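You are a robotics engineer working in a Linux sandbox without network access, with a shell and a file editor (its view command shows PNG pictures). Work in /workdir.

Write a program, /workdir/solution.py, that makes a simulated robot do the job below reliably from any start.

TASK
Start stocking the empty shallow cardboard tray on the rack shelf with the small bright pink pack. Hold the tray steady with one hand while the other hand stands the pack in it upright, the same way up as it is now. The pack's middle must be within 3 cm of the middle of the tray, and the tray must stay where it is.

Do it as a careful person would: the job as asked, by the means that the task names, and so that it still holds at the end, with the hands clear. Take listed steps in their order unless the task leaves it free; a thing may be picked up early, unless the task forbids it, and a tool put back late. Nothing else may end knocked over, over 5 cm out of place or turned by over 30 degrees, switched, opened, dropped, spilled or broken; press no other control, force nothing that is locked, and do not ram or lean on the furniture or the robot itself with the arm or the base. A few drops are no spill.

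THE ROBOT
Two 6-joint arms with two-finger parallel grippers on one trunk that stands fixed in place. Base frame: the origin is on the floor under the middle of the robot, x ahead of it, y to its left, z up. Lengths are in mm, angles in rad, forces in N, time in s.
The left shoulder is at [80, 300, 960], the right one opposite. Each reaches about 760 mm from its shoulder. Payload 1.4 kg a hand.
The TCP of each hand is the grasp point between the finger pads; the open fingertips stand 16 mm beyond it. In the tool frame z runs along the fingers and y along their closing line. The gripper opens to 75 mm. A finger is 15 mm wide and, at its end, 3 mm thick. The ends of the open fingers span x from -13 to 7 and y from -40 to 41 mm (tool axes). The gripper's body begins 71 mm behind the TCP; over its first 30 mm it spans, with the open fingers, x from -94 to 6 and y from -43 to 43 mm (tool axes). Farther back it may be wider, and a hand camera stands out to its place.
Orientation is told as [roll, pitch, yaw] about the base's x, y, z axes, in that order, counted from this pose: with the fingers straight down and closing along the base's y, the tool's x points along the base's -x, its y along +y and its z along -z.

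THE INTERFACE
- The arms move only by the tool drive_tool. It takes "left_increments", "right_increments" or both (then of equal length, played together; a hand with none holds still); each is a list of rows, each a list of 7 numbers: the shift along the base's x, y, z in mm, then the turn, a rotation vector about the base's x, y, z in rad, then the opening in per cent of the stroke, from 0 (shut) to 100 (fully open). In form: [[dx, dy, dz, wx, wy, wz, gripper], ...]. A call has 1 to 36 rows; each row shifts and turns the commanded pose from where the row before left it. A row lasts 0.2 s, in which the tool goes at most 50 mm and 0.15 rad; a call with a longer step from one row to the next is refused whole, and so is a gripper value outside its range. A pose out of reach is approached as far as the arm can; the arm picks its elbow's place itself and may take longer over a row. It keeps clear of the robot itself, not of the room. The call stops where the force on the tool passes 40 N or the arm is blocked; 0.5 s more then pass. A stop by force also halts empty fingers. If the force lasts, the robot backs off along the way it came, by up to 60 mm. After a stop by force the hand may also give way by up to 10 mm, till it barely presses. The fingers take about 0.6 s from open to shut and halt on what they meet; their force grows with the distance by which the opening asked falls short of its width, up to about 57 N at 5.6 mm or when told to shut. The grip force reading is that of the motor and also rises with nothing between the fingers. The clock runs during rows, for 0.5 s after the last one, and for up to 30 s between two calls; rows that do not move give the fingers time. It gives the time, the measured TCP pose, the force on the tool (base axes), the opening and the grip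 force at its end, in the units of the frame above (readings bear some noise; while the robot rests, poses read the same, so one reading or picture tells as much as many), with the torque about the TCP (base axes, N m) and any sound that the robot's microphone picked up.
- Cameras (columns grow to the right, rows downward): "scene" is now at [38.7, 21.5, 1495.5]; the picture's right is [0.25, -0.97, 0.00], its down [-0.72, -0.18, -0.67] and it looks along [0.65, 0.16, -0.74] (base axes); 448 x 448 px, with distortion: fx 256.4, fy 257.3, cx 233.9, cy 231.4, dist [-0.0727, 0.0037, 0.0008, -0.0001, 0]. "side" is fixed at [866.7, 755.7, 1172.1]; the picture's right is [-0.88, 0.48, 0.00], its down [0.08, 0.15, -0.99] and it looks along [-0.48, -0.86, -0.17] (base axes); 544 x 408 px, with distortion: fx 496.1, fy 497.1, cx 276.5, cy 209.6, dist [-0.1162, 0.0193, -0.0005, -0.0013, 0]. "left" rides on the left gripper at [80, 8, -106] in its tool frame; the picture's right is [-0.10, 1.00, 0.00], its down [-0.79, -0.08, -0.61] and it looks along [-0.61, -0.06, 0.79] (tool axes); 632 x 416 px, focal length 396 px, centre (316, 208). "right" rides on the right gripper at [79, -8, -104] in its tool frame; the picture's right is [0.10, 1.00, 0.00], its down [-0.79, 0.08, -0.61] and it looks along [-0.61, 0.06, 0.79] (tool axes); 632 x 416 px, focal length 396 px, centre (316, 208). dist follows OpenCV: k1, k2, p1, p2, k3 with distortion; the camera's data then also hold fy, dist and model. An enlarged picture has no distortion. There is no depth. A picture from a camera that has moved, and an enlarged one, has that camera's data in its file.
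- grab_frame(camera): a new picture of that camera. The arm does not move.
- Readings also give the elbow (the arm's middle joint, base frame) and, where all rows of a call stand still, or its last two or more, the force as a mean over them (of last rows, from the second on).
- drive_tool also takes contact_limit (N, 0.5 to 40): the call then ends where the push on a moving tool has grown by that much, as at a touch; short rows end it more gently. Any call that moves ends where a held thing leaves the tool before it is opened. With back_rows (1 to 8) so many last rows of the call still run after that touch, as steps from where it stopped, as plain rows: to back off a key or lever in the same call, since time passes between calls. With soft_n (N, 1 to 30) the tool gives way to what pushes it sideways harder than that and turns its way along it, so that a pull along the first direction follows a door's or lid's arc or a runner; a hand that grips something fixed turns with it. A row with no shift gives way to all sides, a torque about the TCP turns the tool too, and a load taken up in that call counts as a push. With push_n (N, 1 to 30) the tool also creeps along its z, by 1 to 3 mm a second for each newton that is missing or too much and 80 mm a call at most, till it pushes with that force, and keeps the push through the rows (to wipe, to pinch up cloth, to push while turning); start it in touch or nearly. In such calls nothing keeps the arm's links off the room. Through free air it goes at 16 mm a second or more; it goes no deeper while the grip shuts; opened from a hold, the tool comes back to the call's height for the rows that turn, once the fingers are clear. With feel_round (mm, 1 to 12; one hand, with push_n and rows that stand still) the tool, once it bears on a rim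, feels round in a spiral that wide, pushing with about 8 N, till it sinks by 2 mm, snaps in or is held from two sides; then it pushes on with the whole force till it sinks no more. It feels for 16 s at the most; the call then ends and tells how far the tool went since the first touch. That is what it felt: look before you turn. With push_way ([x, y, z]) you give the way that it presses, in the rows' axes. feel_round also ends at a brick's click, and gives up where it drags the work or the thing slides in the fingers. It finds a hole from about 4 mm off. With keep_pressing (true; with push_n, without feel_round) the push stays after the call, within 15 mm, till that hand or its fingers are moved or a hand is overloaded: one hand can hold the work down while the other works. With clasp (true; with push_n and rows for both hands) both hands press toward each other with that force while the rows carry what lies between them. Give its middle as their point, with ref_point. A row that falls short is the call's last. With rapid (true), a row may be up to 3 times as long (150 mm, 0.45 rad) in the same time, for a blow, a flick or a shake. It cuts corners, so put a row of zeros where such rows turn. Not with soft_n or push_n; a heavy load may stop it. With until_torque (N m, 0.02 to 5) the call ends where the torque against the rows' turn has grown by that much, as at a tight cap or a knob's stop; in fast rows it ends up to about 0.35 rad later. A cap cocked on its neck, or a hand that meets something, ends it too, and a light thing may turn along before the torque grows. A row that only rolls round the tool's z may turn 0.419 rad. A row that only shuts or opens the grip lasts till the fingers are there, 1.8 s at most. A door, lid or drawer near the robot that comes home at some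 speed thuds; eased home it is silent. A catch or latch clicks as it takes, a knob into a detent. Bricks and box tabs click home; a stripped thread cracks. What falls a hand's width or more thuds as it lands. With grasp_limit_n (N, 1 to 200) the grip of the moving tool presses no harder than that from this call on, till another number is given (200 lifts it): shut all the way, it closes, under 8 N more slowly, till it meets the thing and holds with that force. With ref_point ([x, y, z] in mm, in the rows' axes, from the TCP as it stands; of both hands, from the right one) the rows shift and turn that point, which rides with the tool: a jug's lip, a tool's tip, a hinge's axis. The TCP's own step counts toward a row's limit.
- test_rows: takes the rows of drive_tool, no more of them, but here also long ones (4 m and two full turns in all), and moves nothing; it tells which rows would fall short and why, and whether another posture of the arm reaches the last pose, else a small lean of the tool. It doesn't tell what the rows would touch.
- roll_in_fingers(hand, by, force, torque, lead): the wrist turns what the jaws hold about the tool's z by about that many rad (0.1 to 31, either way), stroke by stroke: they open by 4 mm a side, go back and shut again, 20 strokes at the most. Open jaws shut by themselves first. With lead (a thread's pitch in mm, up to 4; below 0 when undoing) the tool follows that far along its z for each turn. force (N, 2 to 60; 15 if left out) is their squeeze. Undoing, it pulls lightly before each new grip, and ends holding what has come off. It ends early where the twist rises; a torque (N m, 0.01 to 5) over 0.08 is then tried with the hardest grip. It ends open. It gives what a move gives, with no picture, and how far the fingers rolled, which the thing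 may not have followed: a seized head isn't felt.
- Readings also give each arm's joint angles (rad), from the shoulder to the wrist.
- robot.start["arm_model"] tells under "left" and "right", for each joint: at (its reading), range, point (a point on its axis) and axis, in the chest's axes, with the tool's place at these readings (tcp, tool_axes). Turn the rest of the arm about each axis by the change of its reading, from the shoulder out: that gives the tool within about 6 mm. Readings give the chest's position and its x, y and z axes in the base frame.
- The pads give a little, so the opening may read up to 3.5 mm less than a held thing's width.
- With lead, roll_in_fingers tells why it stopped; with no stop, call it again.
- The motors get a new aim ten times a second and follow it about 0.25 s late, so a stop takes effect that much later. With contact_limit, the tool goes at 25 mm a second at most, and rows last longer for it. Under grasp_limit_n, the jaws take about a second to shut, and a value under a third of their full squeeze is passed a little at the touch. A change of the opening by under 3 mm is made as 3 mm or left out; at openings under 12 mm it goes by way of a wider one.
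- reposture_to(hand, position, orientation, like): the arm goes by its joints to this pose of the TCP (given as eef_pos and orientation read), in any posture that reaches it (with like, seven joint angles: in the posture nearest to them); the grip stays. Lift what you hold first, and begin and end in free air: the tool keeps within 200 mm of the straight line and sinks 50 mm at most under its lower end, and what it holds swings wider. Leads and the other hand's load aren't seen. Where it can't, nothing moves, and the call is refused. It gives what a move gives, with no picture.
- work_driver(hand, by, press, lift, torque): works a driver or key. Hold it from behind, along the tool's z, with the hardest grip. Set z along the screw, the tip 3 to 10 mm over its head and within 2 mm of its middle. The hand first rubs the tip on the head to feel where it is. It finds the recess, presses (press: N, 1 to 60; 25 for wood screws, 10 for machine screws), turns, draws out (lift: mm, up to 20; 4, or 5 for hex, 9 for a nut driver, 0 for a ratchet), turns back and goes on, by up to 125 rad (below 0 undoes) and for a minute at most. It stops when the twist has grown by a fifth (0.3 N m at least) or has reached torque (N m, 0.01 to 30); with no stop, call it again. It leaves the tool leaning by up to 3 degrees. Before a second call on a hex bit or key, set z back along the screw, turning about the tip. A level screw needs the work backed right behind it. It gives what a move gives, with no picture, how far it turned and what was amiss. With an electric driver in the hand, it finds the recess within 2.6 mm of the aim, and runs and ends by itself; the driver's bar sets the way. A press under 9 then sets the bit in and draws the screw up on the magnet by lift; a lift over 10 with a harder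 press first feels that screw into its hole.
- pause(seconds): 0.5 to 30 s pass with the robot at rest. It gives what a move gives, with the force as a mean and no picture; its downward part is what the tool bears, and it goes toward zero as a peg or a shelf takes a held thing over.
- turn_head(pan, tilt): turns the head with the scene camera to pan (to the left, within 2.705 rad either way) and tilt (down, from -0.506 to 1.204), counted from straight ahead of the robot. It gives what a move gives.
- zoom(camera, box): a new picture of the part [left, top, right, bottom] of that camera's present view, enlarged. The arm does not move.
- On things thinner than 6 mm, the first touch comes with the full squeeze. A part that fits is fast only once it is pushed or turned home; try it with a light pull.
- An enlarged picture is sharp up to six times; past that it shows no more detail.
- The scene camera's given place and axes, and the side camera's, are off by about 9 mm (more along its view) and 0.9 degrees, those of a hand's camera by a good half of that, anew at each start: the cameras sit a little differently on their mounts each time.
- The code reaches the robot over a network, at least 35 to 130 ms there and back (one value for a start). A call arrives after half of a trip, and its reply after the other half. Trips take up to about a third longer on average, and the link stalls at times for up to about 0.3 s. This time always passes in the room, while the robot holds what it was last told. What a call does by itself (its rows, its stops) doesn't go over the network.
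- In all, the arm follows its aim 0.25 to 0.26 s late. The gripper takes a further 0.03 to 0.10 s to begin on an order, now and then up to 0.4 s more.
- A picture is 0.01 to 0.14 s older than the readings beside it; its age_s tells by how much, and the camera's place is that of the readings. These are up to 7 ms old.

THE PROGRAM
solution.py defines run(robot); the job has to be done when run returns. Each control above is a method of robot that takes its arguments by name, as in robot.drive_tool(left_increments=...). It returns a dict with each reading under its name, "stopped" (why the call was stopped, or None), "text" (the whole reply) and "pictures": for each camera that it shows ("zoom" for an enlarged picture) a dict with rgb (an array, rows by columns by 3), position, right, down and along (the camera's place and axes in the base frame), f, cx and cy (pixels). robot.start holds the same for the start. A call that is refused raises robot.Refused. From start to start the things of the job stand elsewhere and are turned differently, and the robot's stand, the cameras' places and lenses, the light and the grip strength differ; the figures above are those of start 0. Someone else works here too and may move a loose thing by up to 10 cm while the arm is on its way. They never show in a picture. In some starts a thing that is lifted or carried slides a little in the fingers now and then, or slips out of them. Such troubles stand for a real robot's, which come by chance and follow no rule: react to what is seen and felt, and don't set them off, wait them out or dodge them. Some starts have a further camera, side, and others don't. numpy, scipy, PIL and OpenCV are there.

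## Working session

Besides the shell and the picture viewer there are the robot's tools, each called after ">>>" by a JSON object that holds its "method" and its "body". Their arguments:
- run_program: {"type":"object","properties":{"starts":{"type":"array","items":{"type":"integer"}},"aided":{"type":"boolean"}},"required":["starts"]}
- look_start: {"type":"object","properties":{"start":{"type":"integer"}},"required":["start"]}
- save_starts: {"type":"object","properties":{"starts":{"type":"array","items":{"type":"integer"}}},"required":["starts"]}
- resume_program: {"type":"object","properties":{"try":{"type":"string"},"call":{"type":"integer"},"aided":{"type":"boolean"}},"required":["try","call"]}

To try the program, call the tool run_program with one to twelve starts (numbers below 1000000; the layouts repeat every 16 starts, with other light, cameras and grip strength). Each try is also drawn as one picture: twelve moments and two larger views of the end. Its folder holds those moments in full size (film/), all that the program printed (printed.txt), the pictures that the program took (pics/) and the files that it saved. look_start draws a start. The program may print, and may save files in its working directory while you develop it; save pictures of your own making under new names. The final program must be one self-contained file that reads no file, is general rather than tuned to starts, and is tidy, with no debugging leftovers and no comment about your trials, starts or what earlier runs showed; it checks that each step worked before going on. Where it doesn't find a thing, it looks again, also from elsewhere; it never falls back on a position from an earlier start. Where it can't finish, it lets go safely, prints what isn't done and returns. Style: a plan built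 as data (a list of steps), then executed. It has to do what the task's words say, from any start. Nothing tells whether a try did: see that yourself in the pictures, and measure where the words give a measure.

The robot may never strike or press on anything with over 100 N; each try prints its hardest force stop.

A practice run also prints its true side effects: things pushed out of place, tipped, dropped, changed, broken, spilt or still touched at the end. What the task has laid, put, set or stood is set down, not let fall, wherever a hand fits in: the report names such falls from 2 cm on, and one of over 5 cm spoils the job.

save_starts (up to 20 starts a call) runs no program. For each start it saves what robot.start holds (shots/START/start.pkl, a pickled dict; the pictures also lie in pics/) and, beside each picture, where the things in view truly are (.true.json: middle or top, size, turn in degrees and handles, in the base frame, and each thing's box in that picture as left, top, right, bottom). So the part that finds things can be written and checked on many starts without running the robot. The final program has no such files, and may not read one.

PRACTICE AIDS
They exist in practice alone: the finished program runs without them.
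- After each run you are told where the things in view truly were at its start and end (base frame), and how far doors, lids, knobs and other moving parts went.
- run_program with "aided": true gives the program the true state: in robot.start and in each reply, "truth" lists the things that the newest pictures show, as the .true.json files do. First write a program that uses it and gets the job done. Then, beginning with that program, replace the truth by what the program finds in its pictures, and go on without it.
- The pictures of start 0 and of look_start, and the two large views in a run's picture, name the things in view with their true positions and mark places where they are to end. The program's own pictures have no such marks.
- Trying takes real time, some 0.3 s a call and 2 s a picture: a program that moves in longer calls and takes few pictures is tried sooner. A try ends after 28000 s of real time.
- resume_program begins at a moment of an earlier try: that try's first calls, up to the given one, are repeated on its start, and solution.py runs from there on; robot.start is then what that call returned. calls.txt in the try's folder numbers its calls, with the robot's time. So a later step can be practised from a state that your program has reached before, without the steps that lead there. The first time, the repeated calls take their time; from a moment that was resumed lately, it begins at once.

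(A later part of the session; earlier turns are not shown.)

```bash
cd /workdir && ls -la . dev && cat dev/main.py
```

```text
.:
total 56
drwxr-xr-x  7 agent agent  4096 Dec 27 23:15 .
drwxr-xr-x 22 root  root   4096 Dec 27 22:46 ..
drwxr-xr-x  2 agent agent  4096 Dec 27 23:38 dev
drwxr-xr-x  2 agent agent  4096 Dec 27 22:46 pics
drwxr-xr-x 21 agent agent  4096 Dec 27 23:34 runs
drwxr-xr-x 38 agent agent  4096 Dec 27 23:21 shots
-rw-r--r--  1 agent agent 20747 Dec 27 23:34 solution.py
drwxr-xr-x  3 agent agent  4096 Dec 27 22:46 start0

dev:
total 10496
drwxr-xr-x 2 agent agent    4096 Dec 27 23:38 .
drwxr-xr-x 7 agent agent    4096 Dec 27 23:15 ..
-rw-r--r-- 1 agent agent    1033 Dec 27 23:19 colors.py
-rw-r--r-- 1 agent agent     631 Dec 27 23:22 err.py
-rw-r--r-- 1 agent agent    1049 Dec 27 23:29 exp1.py
-rw-r--r-- 1 agent agent     902 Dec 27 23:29 exp2.py
-rw-r--r-- 1 agent agent    1140 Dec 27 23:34 exp3.py
-rw-r--r-- 1 agent agent    2370 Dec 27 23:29 exp_common.py
-rw-r--r-- 1 agent agent    2088 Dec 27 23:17 kin.py
-rw-r--r-- 1 agent agent   17237 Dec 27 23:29 lib.py
-rw-r--r-- 1 agent agent  967171 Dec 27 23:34 m.png
-rw-r--r-- 1 agent agent 2262310 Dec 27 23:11 m0.png
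-rw-r--r-- 1 agent agent 2212465 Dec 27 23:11 m1.png
-rw-r--r-- 1 agent agent   32779 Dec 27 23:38 main.py
-rw-r--r-- 1 agent agent     468 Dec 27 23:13 mosaic.py
-rw-r--r-- 1 agent agent  542165 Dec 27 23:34 o0.png
-rw-r--r-- 1 agent agent  933081 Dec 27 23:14 o003.png
-rw-r--r-- 1 agent agent  994947 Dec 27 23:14 o004.png
-rw-r--r-- 1 agent agent  836704 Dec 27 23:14 o006.png
-rw-r--r-- 1 agent agent  520081 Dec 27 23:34 o1.png
-rw-r--r-- 1 agent agent  469260 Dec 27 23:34 o2.png
-rw-r--r-- 1 agent agent  138014 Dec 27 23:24 o3.png
-rw-r--r-- 1 agent agent  140480 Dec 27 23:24 o4.png
-rw-r--r-- 1 agent agent  144424 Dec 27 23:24 o5.png
-rw-r--r-- 1 agent agent  142930 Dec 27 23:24 o6.png
-rw-r--r-- 1 agent agent  140369 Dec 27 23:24 o7.png
-rw-r--r-- 1 agent agent  144345 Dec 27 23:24 o8.png
-rw-r--r-- 1 agent agent    1607 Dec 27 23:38 plantest.py
-rw-r--r-- 1 agent agent     860 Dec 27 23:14 reach.py
-rw-r--r-- 1 agent agent     693 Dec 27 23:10 summ.py
-rw-r--r-- 1 agent agent    1252 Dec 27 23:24 t1.py
-rw-r--r-- 1 agent agent     873 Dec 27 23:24 t2.py
-rw-r--r-- 1 agent agent    1594 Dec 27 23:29 t3.py
-rw-r--r-- 1 agent agent    1746 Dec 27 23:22 vis.py
"""Stand the small pink pack in the middle of the cardboard tray while the other hand holds the tray.

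The head camera finds both things; each hand's camera lines that hand up with them. A pack that is too far away
or lies across the arm is first pinched, drawn nearer and turned. Lengths are in mm and angles in rad.
A pose is (x, y, z, azimuth, pitch): the jaws close along a level line, and the fingers lean by pitch from
straight down toward azimuth.
"""
from collections import namedtuple
from itertools import product

import cv2
import numpy as np
from scipy.optimize import least_squares
from scipy.spatial.transform import Rotation

rad, norm = np.radians, np.linalg.norm

SHELF_Z = 872.0
TRAY = np.array([300.0, 160.0, 30.0])
TRAY_WALL, TRAY_FLOOR = 3.0, 4.0
PACK = np.array([73.0, 52.0, 59.0])
STROKE = 75.0
ROUNDS = 8

UP = np.array([0.0, 0.0, 1.0])
SIDES = {"left": 1, "right": -1}
CORNERS = np.array(list(product((-1.0, 1.0), repeat=3)))
RING = np.array([[np.cos(a), np.sin(a)] for a in np.arange(16) * np.pi / 8])


class Trouble(Exception):
    """A step did not work out."""


def require(condition, complaint):
    if not condition:
        raise Trouble(complaint)


# ------------------------------------------------------------------ geometry
def turn(vector):
    return cv2.Rodrigues(np.asarray(vector, float))[0]


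def turn_between(a, b):
    return Rotation.from_matrix(b @ a.T).as_rotvec()


def heading(angle):
    return np.stack([np.cos(angle), np.sin(angle), np.zeros_like(angle)], -1)


def wrap(angle, period=2 * np.pi):
    return (angle + period / 2) % period - period / 2


def dot(a, b):
    return (a * b).sum(-1)


def grid(*ranges):
    return [values.ravel() for values in np.meshgrid(*ranges, indexing="ij")]


def poses_of(place, azimuth, pitch):
    return np.stack(np.broadcast_arrays(*np.moveaxis(place, -1, 0), azimuth, pitch), -1)


def tool_axes(pose):
    ahead, pitch = heading(pose[..., 3]), pose[..., 4:]
    x = -np.cos(pitch) * ahead - np.sin(pitch) * UP
    z = np.sin(pitch) * ahead - np.cos(pitch) * UP
    return np.stack([x, np.cross(z, x), z], -1)


def backed(pose, back, up, lean=0.0):
    """The pose drawn back against its azimuth and raised."""
    offset = -np.asarray(back)[..., None] * heading(pose[..., 3]) + np.asarray(up)[..., None] * UP
    return poses_of(pose[..., :3] + offset, pose[..., 3], pose[..., 4] + lean)


def path(*poses, count=4):
    """Poses along straight legs through the given ones, on a new axis before the last."""
    poses = np.broadcast_arrays(*poses)
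    legs = [a + (b - a) * k / count for a, b in zip(poses, poses[1:]) for k in range(count)]
    return np.stack(legs + [poses[-1]], -2)


def mirrored(*balls):
    return np.unique([[*(corner * ball[:3]), ball[3]] for ball in balls for corner in CORNERS], axis=0)


class Thing:
    """A thing that stands level. Its shape is the hull of some balls (x, y, z, radius) about its middle."""

    def __init__(self, size, balls, x, y, yaw, foot=SHELF_Z):
        self.size, self.balls, self.yaw, self.foot = size, balls, yaw, foot
        self.centre = np.array([x, y, foot + size[2] / 2])
        self.axes = turn(yaw * UP)

    def moved(self, dx, dy, dyaw, foot=None):
        x, y, _ = self.centre
        return Thing(self.size, self.balls, x + dx, y + dy, self.yaw + dyaw, foot or self.foot)

    def beside(self, points):
        """The level distance of points from the thing's footprint; below zero within it."""
        q = np.abs((points - self.centre) @ self.axes)[..., :2] - self.size[:2] / 2
        return norm(np.maximum(q, 0), axis=-1) + np.minimum(q.max(-1), 0)

    def above(self, points):
        return np.maximum(points[..., 2] - self.foot - self.size[2], 0)


TRAY_BALLS = mirrored([*TRAY / 2, 0.0])
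PACK_BALLS = mirrored([28.0, 19.4, 23.4, 6.8], [41.0, 14.0, 0.0, 0.0])


def room(tray, points, radii):
    """How far balls stay from the shelf and from the tray's floor and walls, at the least."""
    beside = tray.beside(points)
    wall = np.hypot(np.maximum(np.abs(beside + TRAY_WALL / 2) - TRAY_WALL / 2, 0), tray.above(points))
    floor = points[..., 2] - SHELF_Z - TRAY_FLOOR * (beside < 0)
    return (np.minimum(wall, floor) - radii).min(-1)


# ------------------------------------------------------------------ pictures
def disc(size):
    return cv2.getStructuringElement(cv2.MORPH_ELLIPSE, (size, size))


def opened(mask, size):
    return cv2.morphologyEx(mask.astype(np.uint8), cv2.MORPH_OPEN, disc(size)) > 0


def grown(mask, size):
    return cv2.dilate(mask.astype(np.uint8), disc(size)) > 0


def blobs(mask, least):
    """The connected parts of a mask with at least so many pixels, the largest first."""
    count, labels, stats, _ = cv2.connectedComponentsWithStats(mask.astype(np.uint8))
    areas = stats[:, cv2.CC_STAT_AREA]
    return [labels == k for k in sorted(range(1, count), key=lambda k: -areas[k]) if areas[k] >= least]


def pixels_of(mask):
    return np.argwhere(mask)[:, ::-1].astype(float)


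def filled(shape, points):
    hull = cv2.convexHull(np.clip(points, -5000, 5000).round().astype(np.int32))
    return cv2.fillConvexPoly(np.zeros(shape, np.uint8), hull, 1) > 0


def outside(polygon, points):
    """The signed distance of points from a convex polygon."""
    edges = np.roll(polygon, -1, 0) - polygon
    normals = np.column_stack([edges[:, 1], -edges[:, 0]]) / np.maximum(norm(edges, axis=1), 1e-9)[:, None]
    return (points @ normals.T - dot(polygon, normals)).max(1)


Match = namedtuple("Match", "thing shift twist met")


class View:
    """A picture, its camera and its colours."""

    def __init__(self, picture):
        self.place = np.array(picture["position"], float)
        self.axes = np.column_stack([picture[key] for key in ("right", "down", "along")]).astype(float)
        self.focal = np.array([picture["f"], picture.get("fy", picture["f"])], float)
        self.middle = np.array([picture["cx"], picture["cy"]], float)
        self.barrel = picture["dist"][0] if "dist" in picture else 0.0

        smooth = cv2.GaussianBlur(np.asarray(picture["rgb"], np.float32) / 255, (0, 0), 0.9)
        red, green, blue = cv2.split(smooth)
        hue, saturation, self.value = cv2.split(cv2.cvtColor(smooth, cv2.COLOR_RGB2HSV))
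        self.shape, light = self.value.shape, np.percentile(self.value, 75)
        warmth = (red - blue) / (self.value + 0.02)
        self.redness = (red - green) / (red + green + 0.03)
        self.purple = (blue - green) / np.maximum(red - green, 0.01)
        self.brown = opened((hue > 18) & (hue < 60) & (warmth > 0.18) & (self.value > 0.07), 3)
        self.pink = (self.redness > 0.2) & (self.purple > 0.2) & (self.purple < 0.8) & (self.value > 0.5 * light)
        self.border = np.pad(np.zeros(np.subtract(self.shape, 6), bool), 3, constant_values=True)
        self.black = opened((self.value < 0.45 * light) & (warmth < 0.15) & (saturation < 0.5), 5)
        self.hands = np.zeros(self.shape, bool)
        for blob in blobs(self.black, 1000):
            if (blob & self.border).any():
                self.hands |= blob

    def project(self, points, shift=(0, 0, 0), twist=(0, 0, 0)):
        local = (points - self.place - shift) @ (turn(twist) @ self.axes)
        depth = np.maximum(local[..., 2:], 5.0)
        flat = local[..., :2] / depth
        return self.middle + self.focal * flat * (1 + self.barrel * dot(flat, flat)[..., None]), depth

    def on_level(self, pixels, z):
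        flat = (np.atleast_2d(pixels) - self.middle) / self.focal
        flat = flat / (1 + self.barrel * dot(flat, flat)[:, None])
        rays = np.column_stack([flat, np.ones(len(flat))]) @ self.axes.T
        return self.place + rays * (z - self.place[2]) / np.minimum(rays[:, 2:], -1e-3)

    def silhouette(self, thing, shift=(0, 0, 0), twist=(0, 0, 0), margin=0.0):
        pixels, depth = self.project(thing.centre + thing.balls[:, :3] @ thing.axes.T, shift, twist)
        radii = (thing.balls[:, 3:] + margin) * self.focal[0] / depth
        if radii.any():
            pixels = (pixels[:, None] + RING * radii[:, None]).reshape(-1, 2)
        return pixels[cv2.convexHull(pixels.astype(np.float32), returnPoints=False)[:, 0]]

    def around(self, thing, margin):
        """The region of the picture within margin (mm) of a thing."""
        return filled(self.shape, self.silhouette(thing, margin=margin))

    def tray_mask(self, tray):
        parts = blobs(self.brown & self.around(tray, 40), 600)
        return np.any(parts, 0) if parts else None

    def pack_mask(self, region):
        """The pack's hull within a region. Dark red, which is less purple and less bright, is left out."""
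        seed = self.pink & region
        if seed.sum() < 60:
            return None
        seed &= self.value >= np.percentile(self.value[seed], 60)
        mask = region & (self.redness > 0.06) & (self.purple > np.median(self.purple[seed]) - 0.12)
        mask &= self.value > 0.25 * np.median(self.value[seed])
        parts = [blob for blob in blobs(opened(mask, 5), 30) if (blob & seed).sum() > 0.02 * seed.sum()]
        return filled(self.shape, pixels_of(mask & grown(np.any(parts, 0), 5))) if parts else None

    def outline(self, mask, hidden=False):
        """Points on a mask's edge where neither a hand nor the picture's border cuts the thing off."""
        contours = cv2.findContours(mask.astype(np.uint8), cv2.RETR_EXTERNAL, cv2.CHAIN_APPROX_NONE)[0]
        points = np.concatenate(contours)[:, 0]
        points = points[~(grown(self.hands | hidden, 13) | self.border)[points[:, 1], points[:, 0]]]
        return points[::len(points) // 200 + 1].astype(float)

    def match(self, thing, mask, scales, thing_spread=(0, 0, 0), camera_spread=(0,) * 6, hidden=False):
        """Fit a thing's silhouette to a mask, from coarse to fine scales (px). The thing (x, y, yaw) and the
        camera (shift, twist) give way by their spreads. met is the share of the outline that the fit meets."""
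        outline = [] if mask is None else self.outline(mask, hidden)
        if len(outline) < 30:
            return Match(thing, np.zeros(3), np.zeros(3), 0.0)
        spread = np.concatenate([thing_spread, camera_spread])
        loose = spread > 0

        def unpack(x):
            values = np.zeros(9)
            values[loose] = x * spread[loose]
            return thing.moved(*values[:3]), values[3:6], values[6:]

        def misses(x):
            return outside(self.silhouette(*unpack(x)), outline) + 0.5

        def residuals(x, scale):
            miss = misses(x) / scale
            return np.concatenate([np.sign(miss) * np.sqrt(np.log1p(miss ** 2) * 150 / len(miss)), x])
< truncated lines 317-457 >
... pose):
        return self.posture(pose)[0]

    def body(self, pose):
        """The open hand as balls: their middles at the poses, and their radii."""
        return pose[..., None, :3] + self.balls[:, :3] @ np.swapaxes(tool_axes(pose), -1, -2), self.balls[:, 3]

    def limb(self, pose):
        """The hand and the forearm as balls."""
        (points, radii), (_, elbow, end) = self.body(pose), self.posture(pose)
        return np.concatenate([points, path(elbow, end)], -2), np.r_[radii, np.full(5, 45.0)]

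    # moving
    def note(self, reply):
        axes = Rotation.from_euler("xyz", reply[self.name + "_orientation"]).as_matrix() @ np.diag([-1, 1, -1])
        self.read = np.array(reply[self.name + "_eef_pos"], float), axes
        self.opening = reply[self.name + "_opening"]

    @property
    def pose(self):
        _, closing, along = (self.read[1] @ self.twist).T
        azimuth = np.arctan2(-closing[0], closing[1])
        return poses_of(self.read[0] + self.shift, azimuth, np.arctan2(along @ heading(azimuth), -along[2]))

    def drive(self, stations, rest, **options):
        """Take the command through stations (place, axes; as they would read), one row each."""
        rows, percent = [], float(100 * self.grip / STROKE)
        for (place, axes), (next_place, next_axes) in zip([self.command] + stations, stations):
            shift, spin = next_place - place, turn_between(axes, next_axes)
            count = int(max(norm(shift) / 48, norm(spin) / 0.145)) + 1
            rows += [[*map(float, shift / count), *map(float, spin / count), percent]] * count
        rows += [[0.0] * 6 + [percent]] * rest
        for first in range(0, len(rows), 36):
            reply = self.robot.drive_tool(**{self.name + "_increments": rows[first:first + 36]}, **options)
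            self.note(reply)
            if reply["stopped"] or "out of reach" in reply["text"]:
                self.command = self.read
                raise Trouble(f"the {self.name} hand did not get through: {reply['stopped'] or 'out of reach'}")
        self.command = stations[-1]

    def go(self, *poses, step=35.0):
        """Move through poses along straight legs, by about step (mm) a row."""
        legs, at = [], self.pose
        for pose in poses:
            count = int(max(norm(pose[:3] - at[:3]), 300 * norm(pose[3:] - at[3:])) / step) + 1
            legs += list(path(at, pose, count=count)[1:])
            at = pose
        self.drive([self.as_read(pose) for pose in legs], rest=2)

    def settle(self, pose, within=2.0):
        """Make up for the joints' friction until the hand has got to the pose."""
        place, axes = self.as_read(pose)
        for gain in (0.9, 0.9, 0.8, 0.7, 0.7, 0.7):
            shift, spin = place - self.read[0], turn_between(self.read[1], axes)
            if norm(shift) < within and norm(spin) < 0.007 * within:
                return
            self.drive([(self.command[0] + gain * shift, turn(gain * spin) @ self.command[1])], rest=1)
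        require(norm(place - self.read[0]) < 8, f"the {self.name} hand does not get to its place")

    def set_grip(self, opening, force=15):
        self.grip = opening
        self.drive([self.command], rest=3, grasp_limit_n=force)

    # seeing
    def look(self):
        """A picture from the hand's camera, placed by all that is known of the hand."""
        view = View(self.robot.grab_frame(camera=self.name)["pictures"][self.name])
        axes = view.axes @ self.lens_axes.T
        self.read = view.place - axes @ self.told_lens, axes
        return self.placed(view)

    def placed(self, view):
        axes = self.read[1] @ self.twist
        view.place, view.axes = self.read[0] + self.shift + axes @ self.lens, axes @ self.lens_axes
        return view

    def find_lens(self, view):
        """Find the camera's place on the hand from where it sees the open fingertips."""
        seen = view.fingertips()
        if seen is None:
            return False

        def residuals(offset):
            local = (FINGERTIPS - self.told_lens - offset) @ self.lens_axes
            return np.r_[(view.middle + view.focal * local[:, :2] / local[:, 2:] - seen).ravel(), offset / 5]

        best = least_squares(residuals, np.zeros(3))
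        if np.abs(best.fun[:4]).max() > 4 or norm(best.x) > 22:
            return False
        self.lens = self.told_lens + best.x
        self.placed(view)
        return True

    def correct(self, view, found):
        """Take over that the camera was found shifted and twisted from its place in the view."""
        axes = turn(found.twist) @ self.read[1] @ self.twist
        self.shift = view.place + found.shift - axes @ self.lens - self.read[0]
        self.twist = self.read[1].T @ axes


# ------------------------------------------------------------------ choosing poses
Grip = namedtuple("Grip", "hand look near at opening")
Step = namedtuple("Step", "name action arguments")
CARRY_HEIGHT = 44.0
DRAW_HEIGHT = 7.0
SQUARE_OPENING = 42.0


def short_of(value, wanted):
    """A cost that grows as value falls under wanted, and is infinite below zero."""
    return np.where(value < 0, np.inf, np.maximum(1 - value / wanted, 0) ** 2)


def way_cost(hand, tray, way, reach=12.0, clear=14.0):
    """The cost of ways (poses along the last axis but one) by their reach and the room they leave."""
    least = room(tray, *hand.body(way)).min(-1)
    return 1.5 * short_of(hand.reach(way).min(-1), reach) + 4 * short_of(least - 5, clear)


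def approach(at, steep):
    """The pose to look from and the one from which the fingers move in."""
    lean = -np.clip(at[..., 4] - rad(40), 0, rad(12))
    return backed(at, 115.0, 65.0, lean), backed(at, np.where(steep, 32.0, 55.0), np.where(steep, 42.0, 28.0))


def cheapest(costs, count):
    order = np.argsort(costs)[:count]
    return order[np.isfinite(costs[order])]


def square_poses(hand, centre, yaw, foot, askew, back, height, pitch):
    """Poses that take packs by their broad faces, and the cost of the grips as such."""
    bearing = hand.bearing(centre)
    place = centre * [1, 1, 0] + (foot + height)[..., None] * UP
    azimuth = bearing + wrap(yaw - bearing, np.pi)
    at = poses_of(place - back[..., None] * heading(azimuth), azimuth + askew, pitch)
    return at, (askew / rad(11)) ** 2 + (back / 12) ** 2 + ((height - 40) / 7) ** 2 + ((pitch - rad(35)) / rad(22)) ** 2


def square_grips(hand, pack, tray):
    """The grips by which the pack can be carried, the best first, each with its cost."""
    askew, back, height, pitch, steep = grid(rad([-14, -7, 0, 7, 14]), [3.0, 12.0], [40.0, 45.0],
                                             rad(np.arange(10, 58, 2)), [False, True])
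    at, costs = square_poses(hand, pack.centre, pack.yaw, pack.foot, askew, back, height, pitch)
    look, near = approach(at, steep)
    costs = costs + 0.3 * steep + way_cost(hand, tray, path(look, near, at, lifted(hand, at, pack.foot)))
    return [(costs[k], Grip(hand, look[k], near[k], at[k], SQUARE_OPENING)) for k in cheapest(costs, 400)]


def lifted(hand, at, foot):
    inward = -14 * heading(hand.bearing(at))
    return poses_of(at[..., :3] + inward + (SHELF_Z + CARRY_HEIGHT - foot) * UP, at[..., 3], at[..., 4])


def taken_along(at, pack, centre, spin):
    """Where the hand at pose at must go for the pack that it holds to turn by spin and get to centre."""
    x, y, z = np.moveaxis(at[..., :3] - pack.centre, -1, 0)
    offset = np.stack(np.broadcast_arrays(x * np.cos(spin) - y * np.sin(spin), x * np.sin(spin) + y * np.cos(spin), z), -1)
    return poses_of(centre + offset, at[..., 3] + spin, at[..., 4])


def over_tray(put):
    return backed(put, 0.0, CARRY_HEIGHT - TRAY_FLOOR)


def way_out(put):
    return backed(put, 30.0, 45.0), backed(put, 90.0, 100.0)


def put_poses(grip, pack, tray):
    """The poses in which a grip stands the pack in the tray's middle, the best first, each with its cost."""
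    hand, swing = grip.hand, rad(np.arange(-60, 61, 10))
    centre = tray.centre * [1, 1, 0] + (SHELF_Z + TRAY_FLOOR + PACK[2] / 2) * UP
    put = taken_along(grip.at, pack, centre, hand.bearing(centre) + swing - grip.at[3])
    way = path(lifted(hand, grip.at, pack.foot), over_tray(put), put, *way_out(put))
    costs = (swing / rad(45)) ** 2 + way_cost(hand, tray, way, reach=20.0, clear=18.0)
    return [(costs[k], put[k]) for k in cheapest(costs, 4)]


def tray_holds(hand, tray, pack):
    """The poses in which the hand pinches a wall of the tray, with their costs and ways."""
    wall, share, pitch = grid(np.arange(4), np.linspace(-1, 1, 7), rad(np.arange(8, 49, 5)))
    outward, bearing = tray.yaw + wall * np.pi / 2, hand.bearing(tray.centre)
    depth, length = TRAY[wall % 2] / 2 - TRAY_WALL / 2, TRAY[1 - wall % 2] / 2 - 40
    place = tray.centre + depth[:, None] * heading(outward) + (share * length)[:, None] * heading(outward + np.pi / 2)
    place[:, 2] = SHELF_Z + 12 + 16 * np.cos(pitch) + 6.5 * np.sin(pitch)
    bearing = hand.bearing(place)
    at = poses_of(place, bearing + wrap(outward + np.pi / 2 - bearing, np.pi), pitch)
    look, near = backed(at, 60.0, 80.0), backed(at, 8.0, 34.0)
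    way = path(look, near, at, count=3)
    points, radii = hand.body(way)
    from_pack = (np.hypot(pack.beside(points), pack.above(points)) - radii).min((-1, -2))
    costs = way_cost(hand, tray, way, reach=25.0, clear=2.0) + 2 * short_of(from_pack - 15, 30.0)
    costs += 0.4 * share ** 2 + ((pitch - rad(22)) / rad(25)) ** 2 + ((at[:, 3] - bearing) / rad(70)) ** 2
    return [(costs[k], Grip(hand, look[k], near[k], at[k], 1.5)) for k in cheapest(costs, 120)]


def arms_apart(holds, hand, way):
    """How far each of the holding arm's poses stays from the other arm on its way."""
    ours, our_radii = holds[0].hand.limb(np.array([hold.at for hold in holds]))
    theirs, their_radii = hand.limb(way)
    their_radii, theirs = np.tile(their_radii, len(way)), theirs.reshape(-1, 3)
    return np.array([(norm(points[:, None] - theirs, axis=-1) - our_radii[:, None] - their_radii).min() for points in ours])


def choose_stocking(hands, pack, tray):
    """The best grip, pose in the tray and hold of the tray that go together, or None."""
    best, best_cost = None, np.inf
    for hand, other in (hands, hands[::-1]):
        grips = square_grips(hand, pack, tray)
        holds = tray_holds(other, tray, pack) if grips else []
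        carries, pitches = [], set()
        for grip_cost, grip in grips if holds else []:
            if grip.at[4] not in pitches:
                pitches.add(grip.at[4])
                carries += [(grip_cost + cost, grip, put) for cost, put in put_poses(grip, pack, tray)]
        for carry_cost, grip, put in sorted(carries, key=lambda carry: carry[0])[:10]:
            way = path(hand.parked, grip.look, grip.at, over_tray(put), put, way_out(put)[1], hand.parked, count=3)
            apart = arms_apart([hold for _, hold in holds], hand, way)
            costs = carry_cost + np.array([cost for cost, _ in holds]) + 4 * short_of(apart - 15, 60.0)
            if costs.min() < best_cost:
                best, best_cost = (grip, put, holds[costs.argmin()][1]), costs.min()
    return best


def near_part(pack, azimuth):
    """For fingers that come along azimuth: how far ahead of the pack's middle and to its left their tips
    should be to have its near end or corner between them, and how wide that part is."""
    rim = (PACK_BALLS[PACK_BALLS[:, 3] > 0][:, None, :2] + RING * PACK_BALLS[:, 3].max()).reshape(-1, 2)
    rim = rim[cv2.convexHull(rim.astype(np.float32), returnPoints=False)[:, 0]]
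    rim = path(rim, np.roll(rim, 1, 0), count=30).reshape(-1, 2) @ turn((pack.yaw - azimuth) * UP)[:2, :2].T
    for depth in np.arange(38, 15, -1):
        part = rim[rim[:, 0] < rim[:, 0].min() + depth, 1]
        if np.ptp(part) < 61:
            break
    return rim[:, 0].min() + depth, (part.min() + part.max()) / 2, np.ptp(part)


def pinches(hand, pack, tray):
    """The grips on the pack's near end or corner by which it can be drawn along, each with its cost."""
    found = []
    for azimuth in hand.bearing(pack.centre) + rad(np.arange(-60, 61, 5)):
        askew = abs(wrap(pack.yaw - azimuth, np.pi))
        if askew > rad(54):
            continue
        ahead, left, width = near_part(pack, azimuth)
        shy, height, pitch, steep = grid([0.0, 5.0, 10.0], [40.0, 45.0, 50.0], rad(np.arange(10, 66, 2)), [False, True])
        place = pack.centre + (ahead - 14 - shy)[:, None] * heading(azimuth) + left * heading(azimuth + np.pi / 2)
        place[:, 2] = pack.foot + height
        at = poses_of(place, azimuth, pitch)
        look, near = approach(at, steep)
        costs = way_cost(hand, tray, path(look, near, at)) + 0.3 * steep + (shy / 6) ** 2 + ((height - 40) / 7) ** 2
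        costs += (askew / rad(42)) ** 4 + ((pitch - rad(35)) / rad(22)) ** 2
        found += [(costs[k], Grip(hand, look[k], near[k], at[k], 0.72 * width - 0.8 * shy[k])) for k in cheapest(costs, 2)]
    return found


def choose_drawing(hands, pack, tray):
    """A pinch, and the way along which it takes the pack to where it can be gripped squarely; or None."""
    options = []
    for hand in hands:
        distance, direction, spin = grid([0.0, 25.0, 50.0, 75.0, 100.0], rad([-60, -30, 0, 30, 60]), rad(np.arange(-80, 81, 10)))
        centre = pack.centre - distance[:, None] * heading(hand.bearing(pack.centre) + direction)
        at, costs = square_poses(hand, centre[:, None], pack.yaw + spin[:, None], pack.foot, 0.0, np.array(3.0),
                                 np.array(41.0), rad(np.arange(25, 58, 4)))
        afterwards = (costs + way_cost(hand, tray, path(approach(at, False)[1], at, count=2), 25.0, 22.0)).min(-1)
        rim = pack.balls[pack.balls[:, 2] <= 0, :3] @ pack.axes.T
        swept = taken_along(poses_of(pack.centre + rim, 0.0, 0.0), pack, centre[:, None], spin[:, None])[..., :3]
        free = np.abs(tray.beside(path(pack.centre + rim, swept))).min((-1, -2)) - 12
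        worth = np.minimum(afterwards, 8 + hand_distance(hand, centre) / 30) + 2 * short_of(free, 30.0)
        worth += (distance / 110) ** 2 + (spin / rad(100)) ** 2 + (direction / rad(120)) ** 2 + 1.0 * (distance == 0)
        for cost, grip in sorted(pinches(hand, pack, tray), key=lambda pinch: pinch[0])[:12]:
            end = taken_along(grip.at, pack, centre, spin)
            first = backed(grip.at + 0.3 * (taken_along(grip.at, pack, centre, 0.0) - grip.at), 0.0, DRAW_HEIGHT)
            way = path(first, backed(end, 0.0, DRAW_HEIGHT), end, way_out(end)[0], count=5)
            costs = cost + worth + way_cost(hand, tray, way, reach=6.0)
            options += [(costs[k], grip, first[k], end[k]) for k in cheapest(costs, 1)]
    return min(options, key=lambda option: option[0])[1:] if options else None


def hand_distance(hand, point):
    return norm((point - hand.base)[..., :2], axis=-1)
```

```bash
cd /workdir && sed -n 238,395p dev/main.py
```

```text
        camera (shift, twist) give way by their spreads. met is the share of the outline that the fit meets."""
        outline = [] if mask is None else self.outline(mask, hidden)
        if len(outline) < 30:
            return Match(thing, np.zeros(3), np.zeros(3), 0.0)
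        spread = np.concatenate([thing_spread, camera_spread])
        loose = spread > 0

        def unpack(x):
            values = np.zeros(9)
            values[loose] = x * spread[loose]
            return thing.moved(*values[:3]), values[3:6], values[6:]

        def misses(x):
            return outside(self.silhouette(*unpack(x)), outline) + 0.5

        def residuals(x, scale):
            miss = misses(x) / scale
            return np.concatenate([np.sign(miss) * np.sqrt(np.log1p(miss ** 2) * 150 / len(miss)), x])

        x = np.zeros(loose.sum())
        for scale in scales:
            x = least_squares(residuals, x, args=(scale,), max_nfev=25).x
        return Match(*unpack(x), np.mean(np.exp(-0.5 * (misses(x) / (2 * scales[-1])) ** 2)))

    def fingertips(self):
        """The pixels of the two open fingertips in a hand camera's picture, or None."""
        width = self.shape[1]
        fingers = [blob for blob in blobs(self.hands, 3000) if blob[-3:].any()]
        tips = []
        for start, stop in ((width // 5, width // 2), (width // 2, 4 * width // 5)):
            found = pixels_of(np.any(fingers, 0)[:, start:stop]) + [start, 0] if fingers else []
            if not len(found):
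                return None
            top = found[:, 1].min()
            tips.append([found[found[:, 1] < top + 6, 0].mean(), top])
        return np.array(tips)


class Head:
    """The head camera. Its height and tilt are put right by the tray, which lies level and has a known size."""

    def __init__(self, robot):
        self.robot, self.gaze = robot, None
        self.shift, self.twist = np.zeros(3), np.zeros(3)

    def placed(self, picture):
        view = View(picture)
        view.place, view.axes = view.place + self.shift, turn(self.twist) @ view.axes
        return view

    def wide(self, gaze):
        if gaze != self.gaze:
            self.robot.turn_head(pan=gaze[0], tilt=gaze[1])
            self.gaze = gaze
        return self.placed(self.robot.grab_frame(camera="scene")["pictures"]["scene"])

    def close(self, wide, thing, margin):
        pixels, limit = wide.silhouette(thing, margin=margin), np.array(wide.shape[::-1])
        low, high = pixels.min(0), pixels.max(0)
        half = np.clip((high - low).max() / 2, limit.max() / 12, limit.min() / 2)
        middle = np.clip((low + high) / 2, half, limit - half)
        box = [int(value) for value in (*(middle - half), *(middle + half))]
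        return self.placed(self.robot.zoom(camera="scene", box=box)["pictures"]["zoom"])

    def find_tray(self, wide, level):
        best, best_overlap = None, 0.6
        for blob in blobs(wide.brown, 600)[:8]:
            spots = wide.on_level(pixels_of(blob), SHELF_Z + TRAY[2] / 2)[:, :2]
            (x, y), sides, angle = cv2.minAreaRect(spots.astype(np.float32))
            if not (200 < x < 1000 and abs(y) < 700 and 150 < max(sides) < 450):
                continue
            for yaw in (rad(angle), rad(angle + 90)):
                tray = wide.match(Thing(TRAY, TRAY_BALLS, x, y, yaw), blob, (8, 2), (60, 60, 0.4)).thing
                expected = wide.around(tray, 0) & ~wide.hands
                overlap = (expected & blob).sum() / (expected | blob).sum()
                if overlap > best_overlap:
                    best, best_overlap = tray, overlap
        if best is None:
            return None
        view = self.close(wide, best, 20)
        camera = np.array([3, 3, 10, 0.007, 0.007, 0]) * level
        found = view.match(best, view.tray_mask(best), (8, 3, 1), (20, 20, 0.1), camera)
        if found.met < 0.6:
            return None
        self.shift, self.twist = self.shift + found.shift, self.twist + found.twist
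        wide.place, wide.axes = wide.place + found.shift, turn(found.twist) @ wide.axes
        return found.thing

    def find_pack(self, wide, tray):
        for blob in blobs(grown(wide.pink & (wide.purple > 0.3), 5), 80)[:4]:
            middle = wide.on_level(pixels_of(blob).mean(0), SHELF_Z + PACK[2] / 2)[0]
            if not (200 < middle[0] < 1100 and abs(middle[1]) < 700):
                continue
            guess = Thing(PACK, PACK_BALLS, *middle[:2], 0.0, SHELF_Z + TRAY_FLOOR * (tray.beside(middle) < 0))
            view = self.close(wide, guess, 30)
            mask = view.pack_mask(view.around(guess, 30))
            fits = [view.match(guess.moved(0, 0, yaw), mask, (10, 2.5), (30, 30, 0.5)) for yaw in rad(range(0, 180, 30))]
            found = max(fits, key=lambda fit: fit.met)
            if found.met > 0.6:
                return found.thing
        return None


# ------------------------------------------------------------------ the arms
UPPER_ARM, FOREARM, WRIST_LINK = 264.0, 252.2, 74.0
WRIST_IN_TOOL = np.array([-43.6, 0.0, -166.5])
FINGERTIPS = np.array([[5.0, -38.5, 16.0], [5.0, 38.5, 16.0]])
FINGER_BALLS = np.array([[3.5, 39.5, 13, 3], [-2, 39.5, 13, 3], [2, 42, -2, 5], [0, 45, -18, 7], [-2, 48, -36, 10],
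                         [-4, 52, -58, 14], [-45, 52, -55, 16], [-84, 46, -62, 12]])
BODY_BALLS = np.array([[-44, 0, -95, 48], [-44, 0, -166, 42], [-100, 0, -166, 40], [15, 0, -118, 8], [35, 0, -118, 8],
                       [55, 0, -118, 8]], float)
CAMERA_BLOCK = np.array([84.0, 8.0, -118.0])


class Hand:
    """One arm. Its true pose is its reading plus the shift and twist that its camera has found."""

    def __init__(self, robot, name):
        self.robot, self.name, self.side = robot, name, SIDES[name]
        self.base = np.array([60.0, 300.0 * self.side, 960.0])
        self.parked = np.array([240.0, 460.0 * self.side, SHELF_Z + 160, rad(42) * self.side, rad(3)])
        self.shift, self.twist = np.zeros(3), np.eye(3)
        self.note(robot.start)
        self.command, self.grip = self.read, STROKE
        view = View(robot.start["pictures"][name])
        self.told_lens = self.read[1].T @ (view.place - self.read[0])
        self.lens, self.lens_axes = self.told_lens, self.read[1].T @ view.axes
        block = CAMERA_BLOCK * [1, self.side, 1] + 5.5 * CORNERS @ self.lens_axes.T
        self.balls = np.vstack([FINGER_BALLS, FINGER_BALLS * [1, -1, 1, 1], BODY_BALLS, np.c_[block, np.full(8, 6.0)]])

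    # what the arm can do
    def bearing(self, point):
        return np.arctan2(point[..., 1] - self.base[1], point[..., 0] - self.base[0])

    def as_read(self, pose):
        return pose[..., :3] - self.shift, tool_axes(pose) @ self.twist.T

    def posture(self, pose):
        """For poses: the reach that is left (mm; below zero out of reach), the elbow and the forearm's end."""
        place, axes = self.as_read(pose)
        wrist, along = place + axes @ WRIST_IN_TOOL, axes[..., 2]
        ahead = heading(self.bearing(wrist))
        shoulder = self.base + 20 * ahead

        def direction(angle):
            return np.sin(angle)[..., None] * ahead + np.cos(angle)[..., None] * UP

        link = np.arctan2(dot(along, ahead), along[..., 2]) % (2 * np.pi)
        span = wrist - WRIST_LINK * direction(link) - shoulder
        stretch = norm(span, axis=-1)
        bend = np.arccos(np.clip((stretch ** 2 - UPPER_ARM ** 2 - FOREARM ** 2) / (2 * UPPER_ARM * FOREARM), -1, 1))
        upper = np.arctan2(dot(span, ahead), span[..., 2]) - bend * FOREARM / (UPPER_ARM + FOREARM)
        roll = np.arccos(np.clip(dot(direction(link + np.pi / 2), axes[..., 0]), -1, 1))
        swing = np.arcsin(np.clip(np.abs(dot(along, np.cross(UP, ahead))), 0, 1))
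        joints = [1.48 - np.abs(link - upper - bend - 0.243), 1.4 - swing, 1.95 - roll, 2.7 - bend]
        left = np.minimum(UPPER_ARM + FOREARM - 3 - stretch, 200 * np.min(joints, 0))
        return left, shoulder + UPPER_ARM * direction(upper), shoulder + span
```

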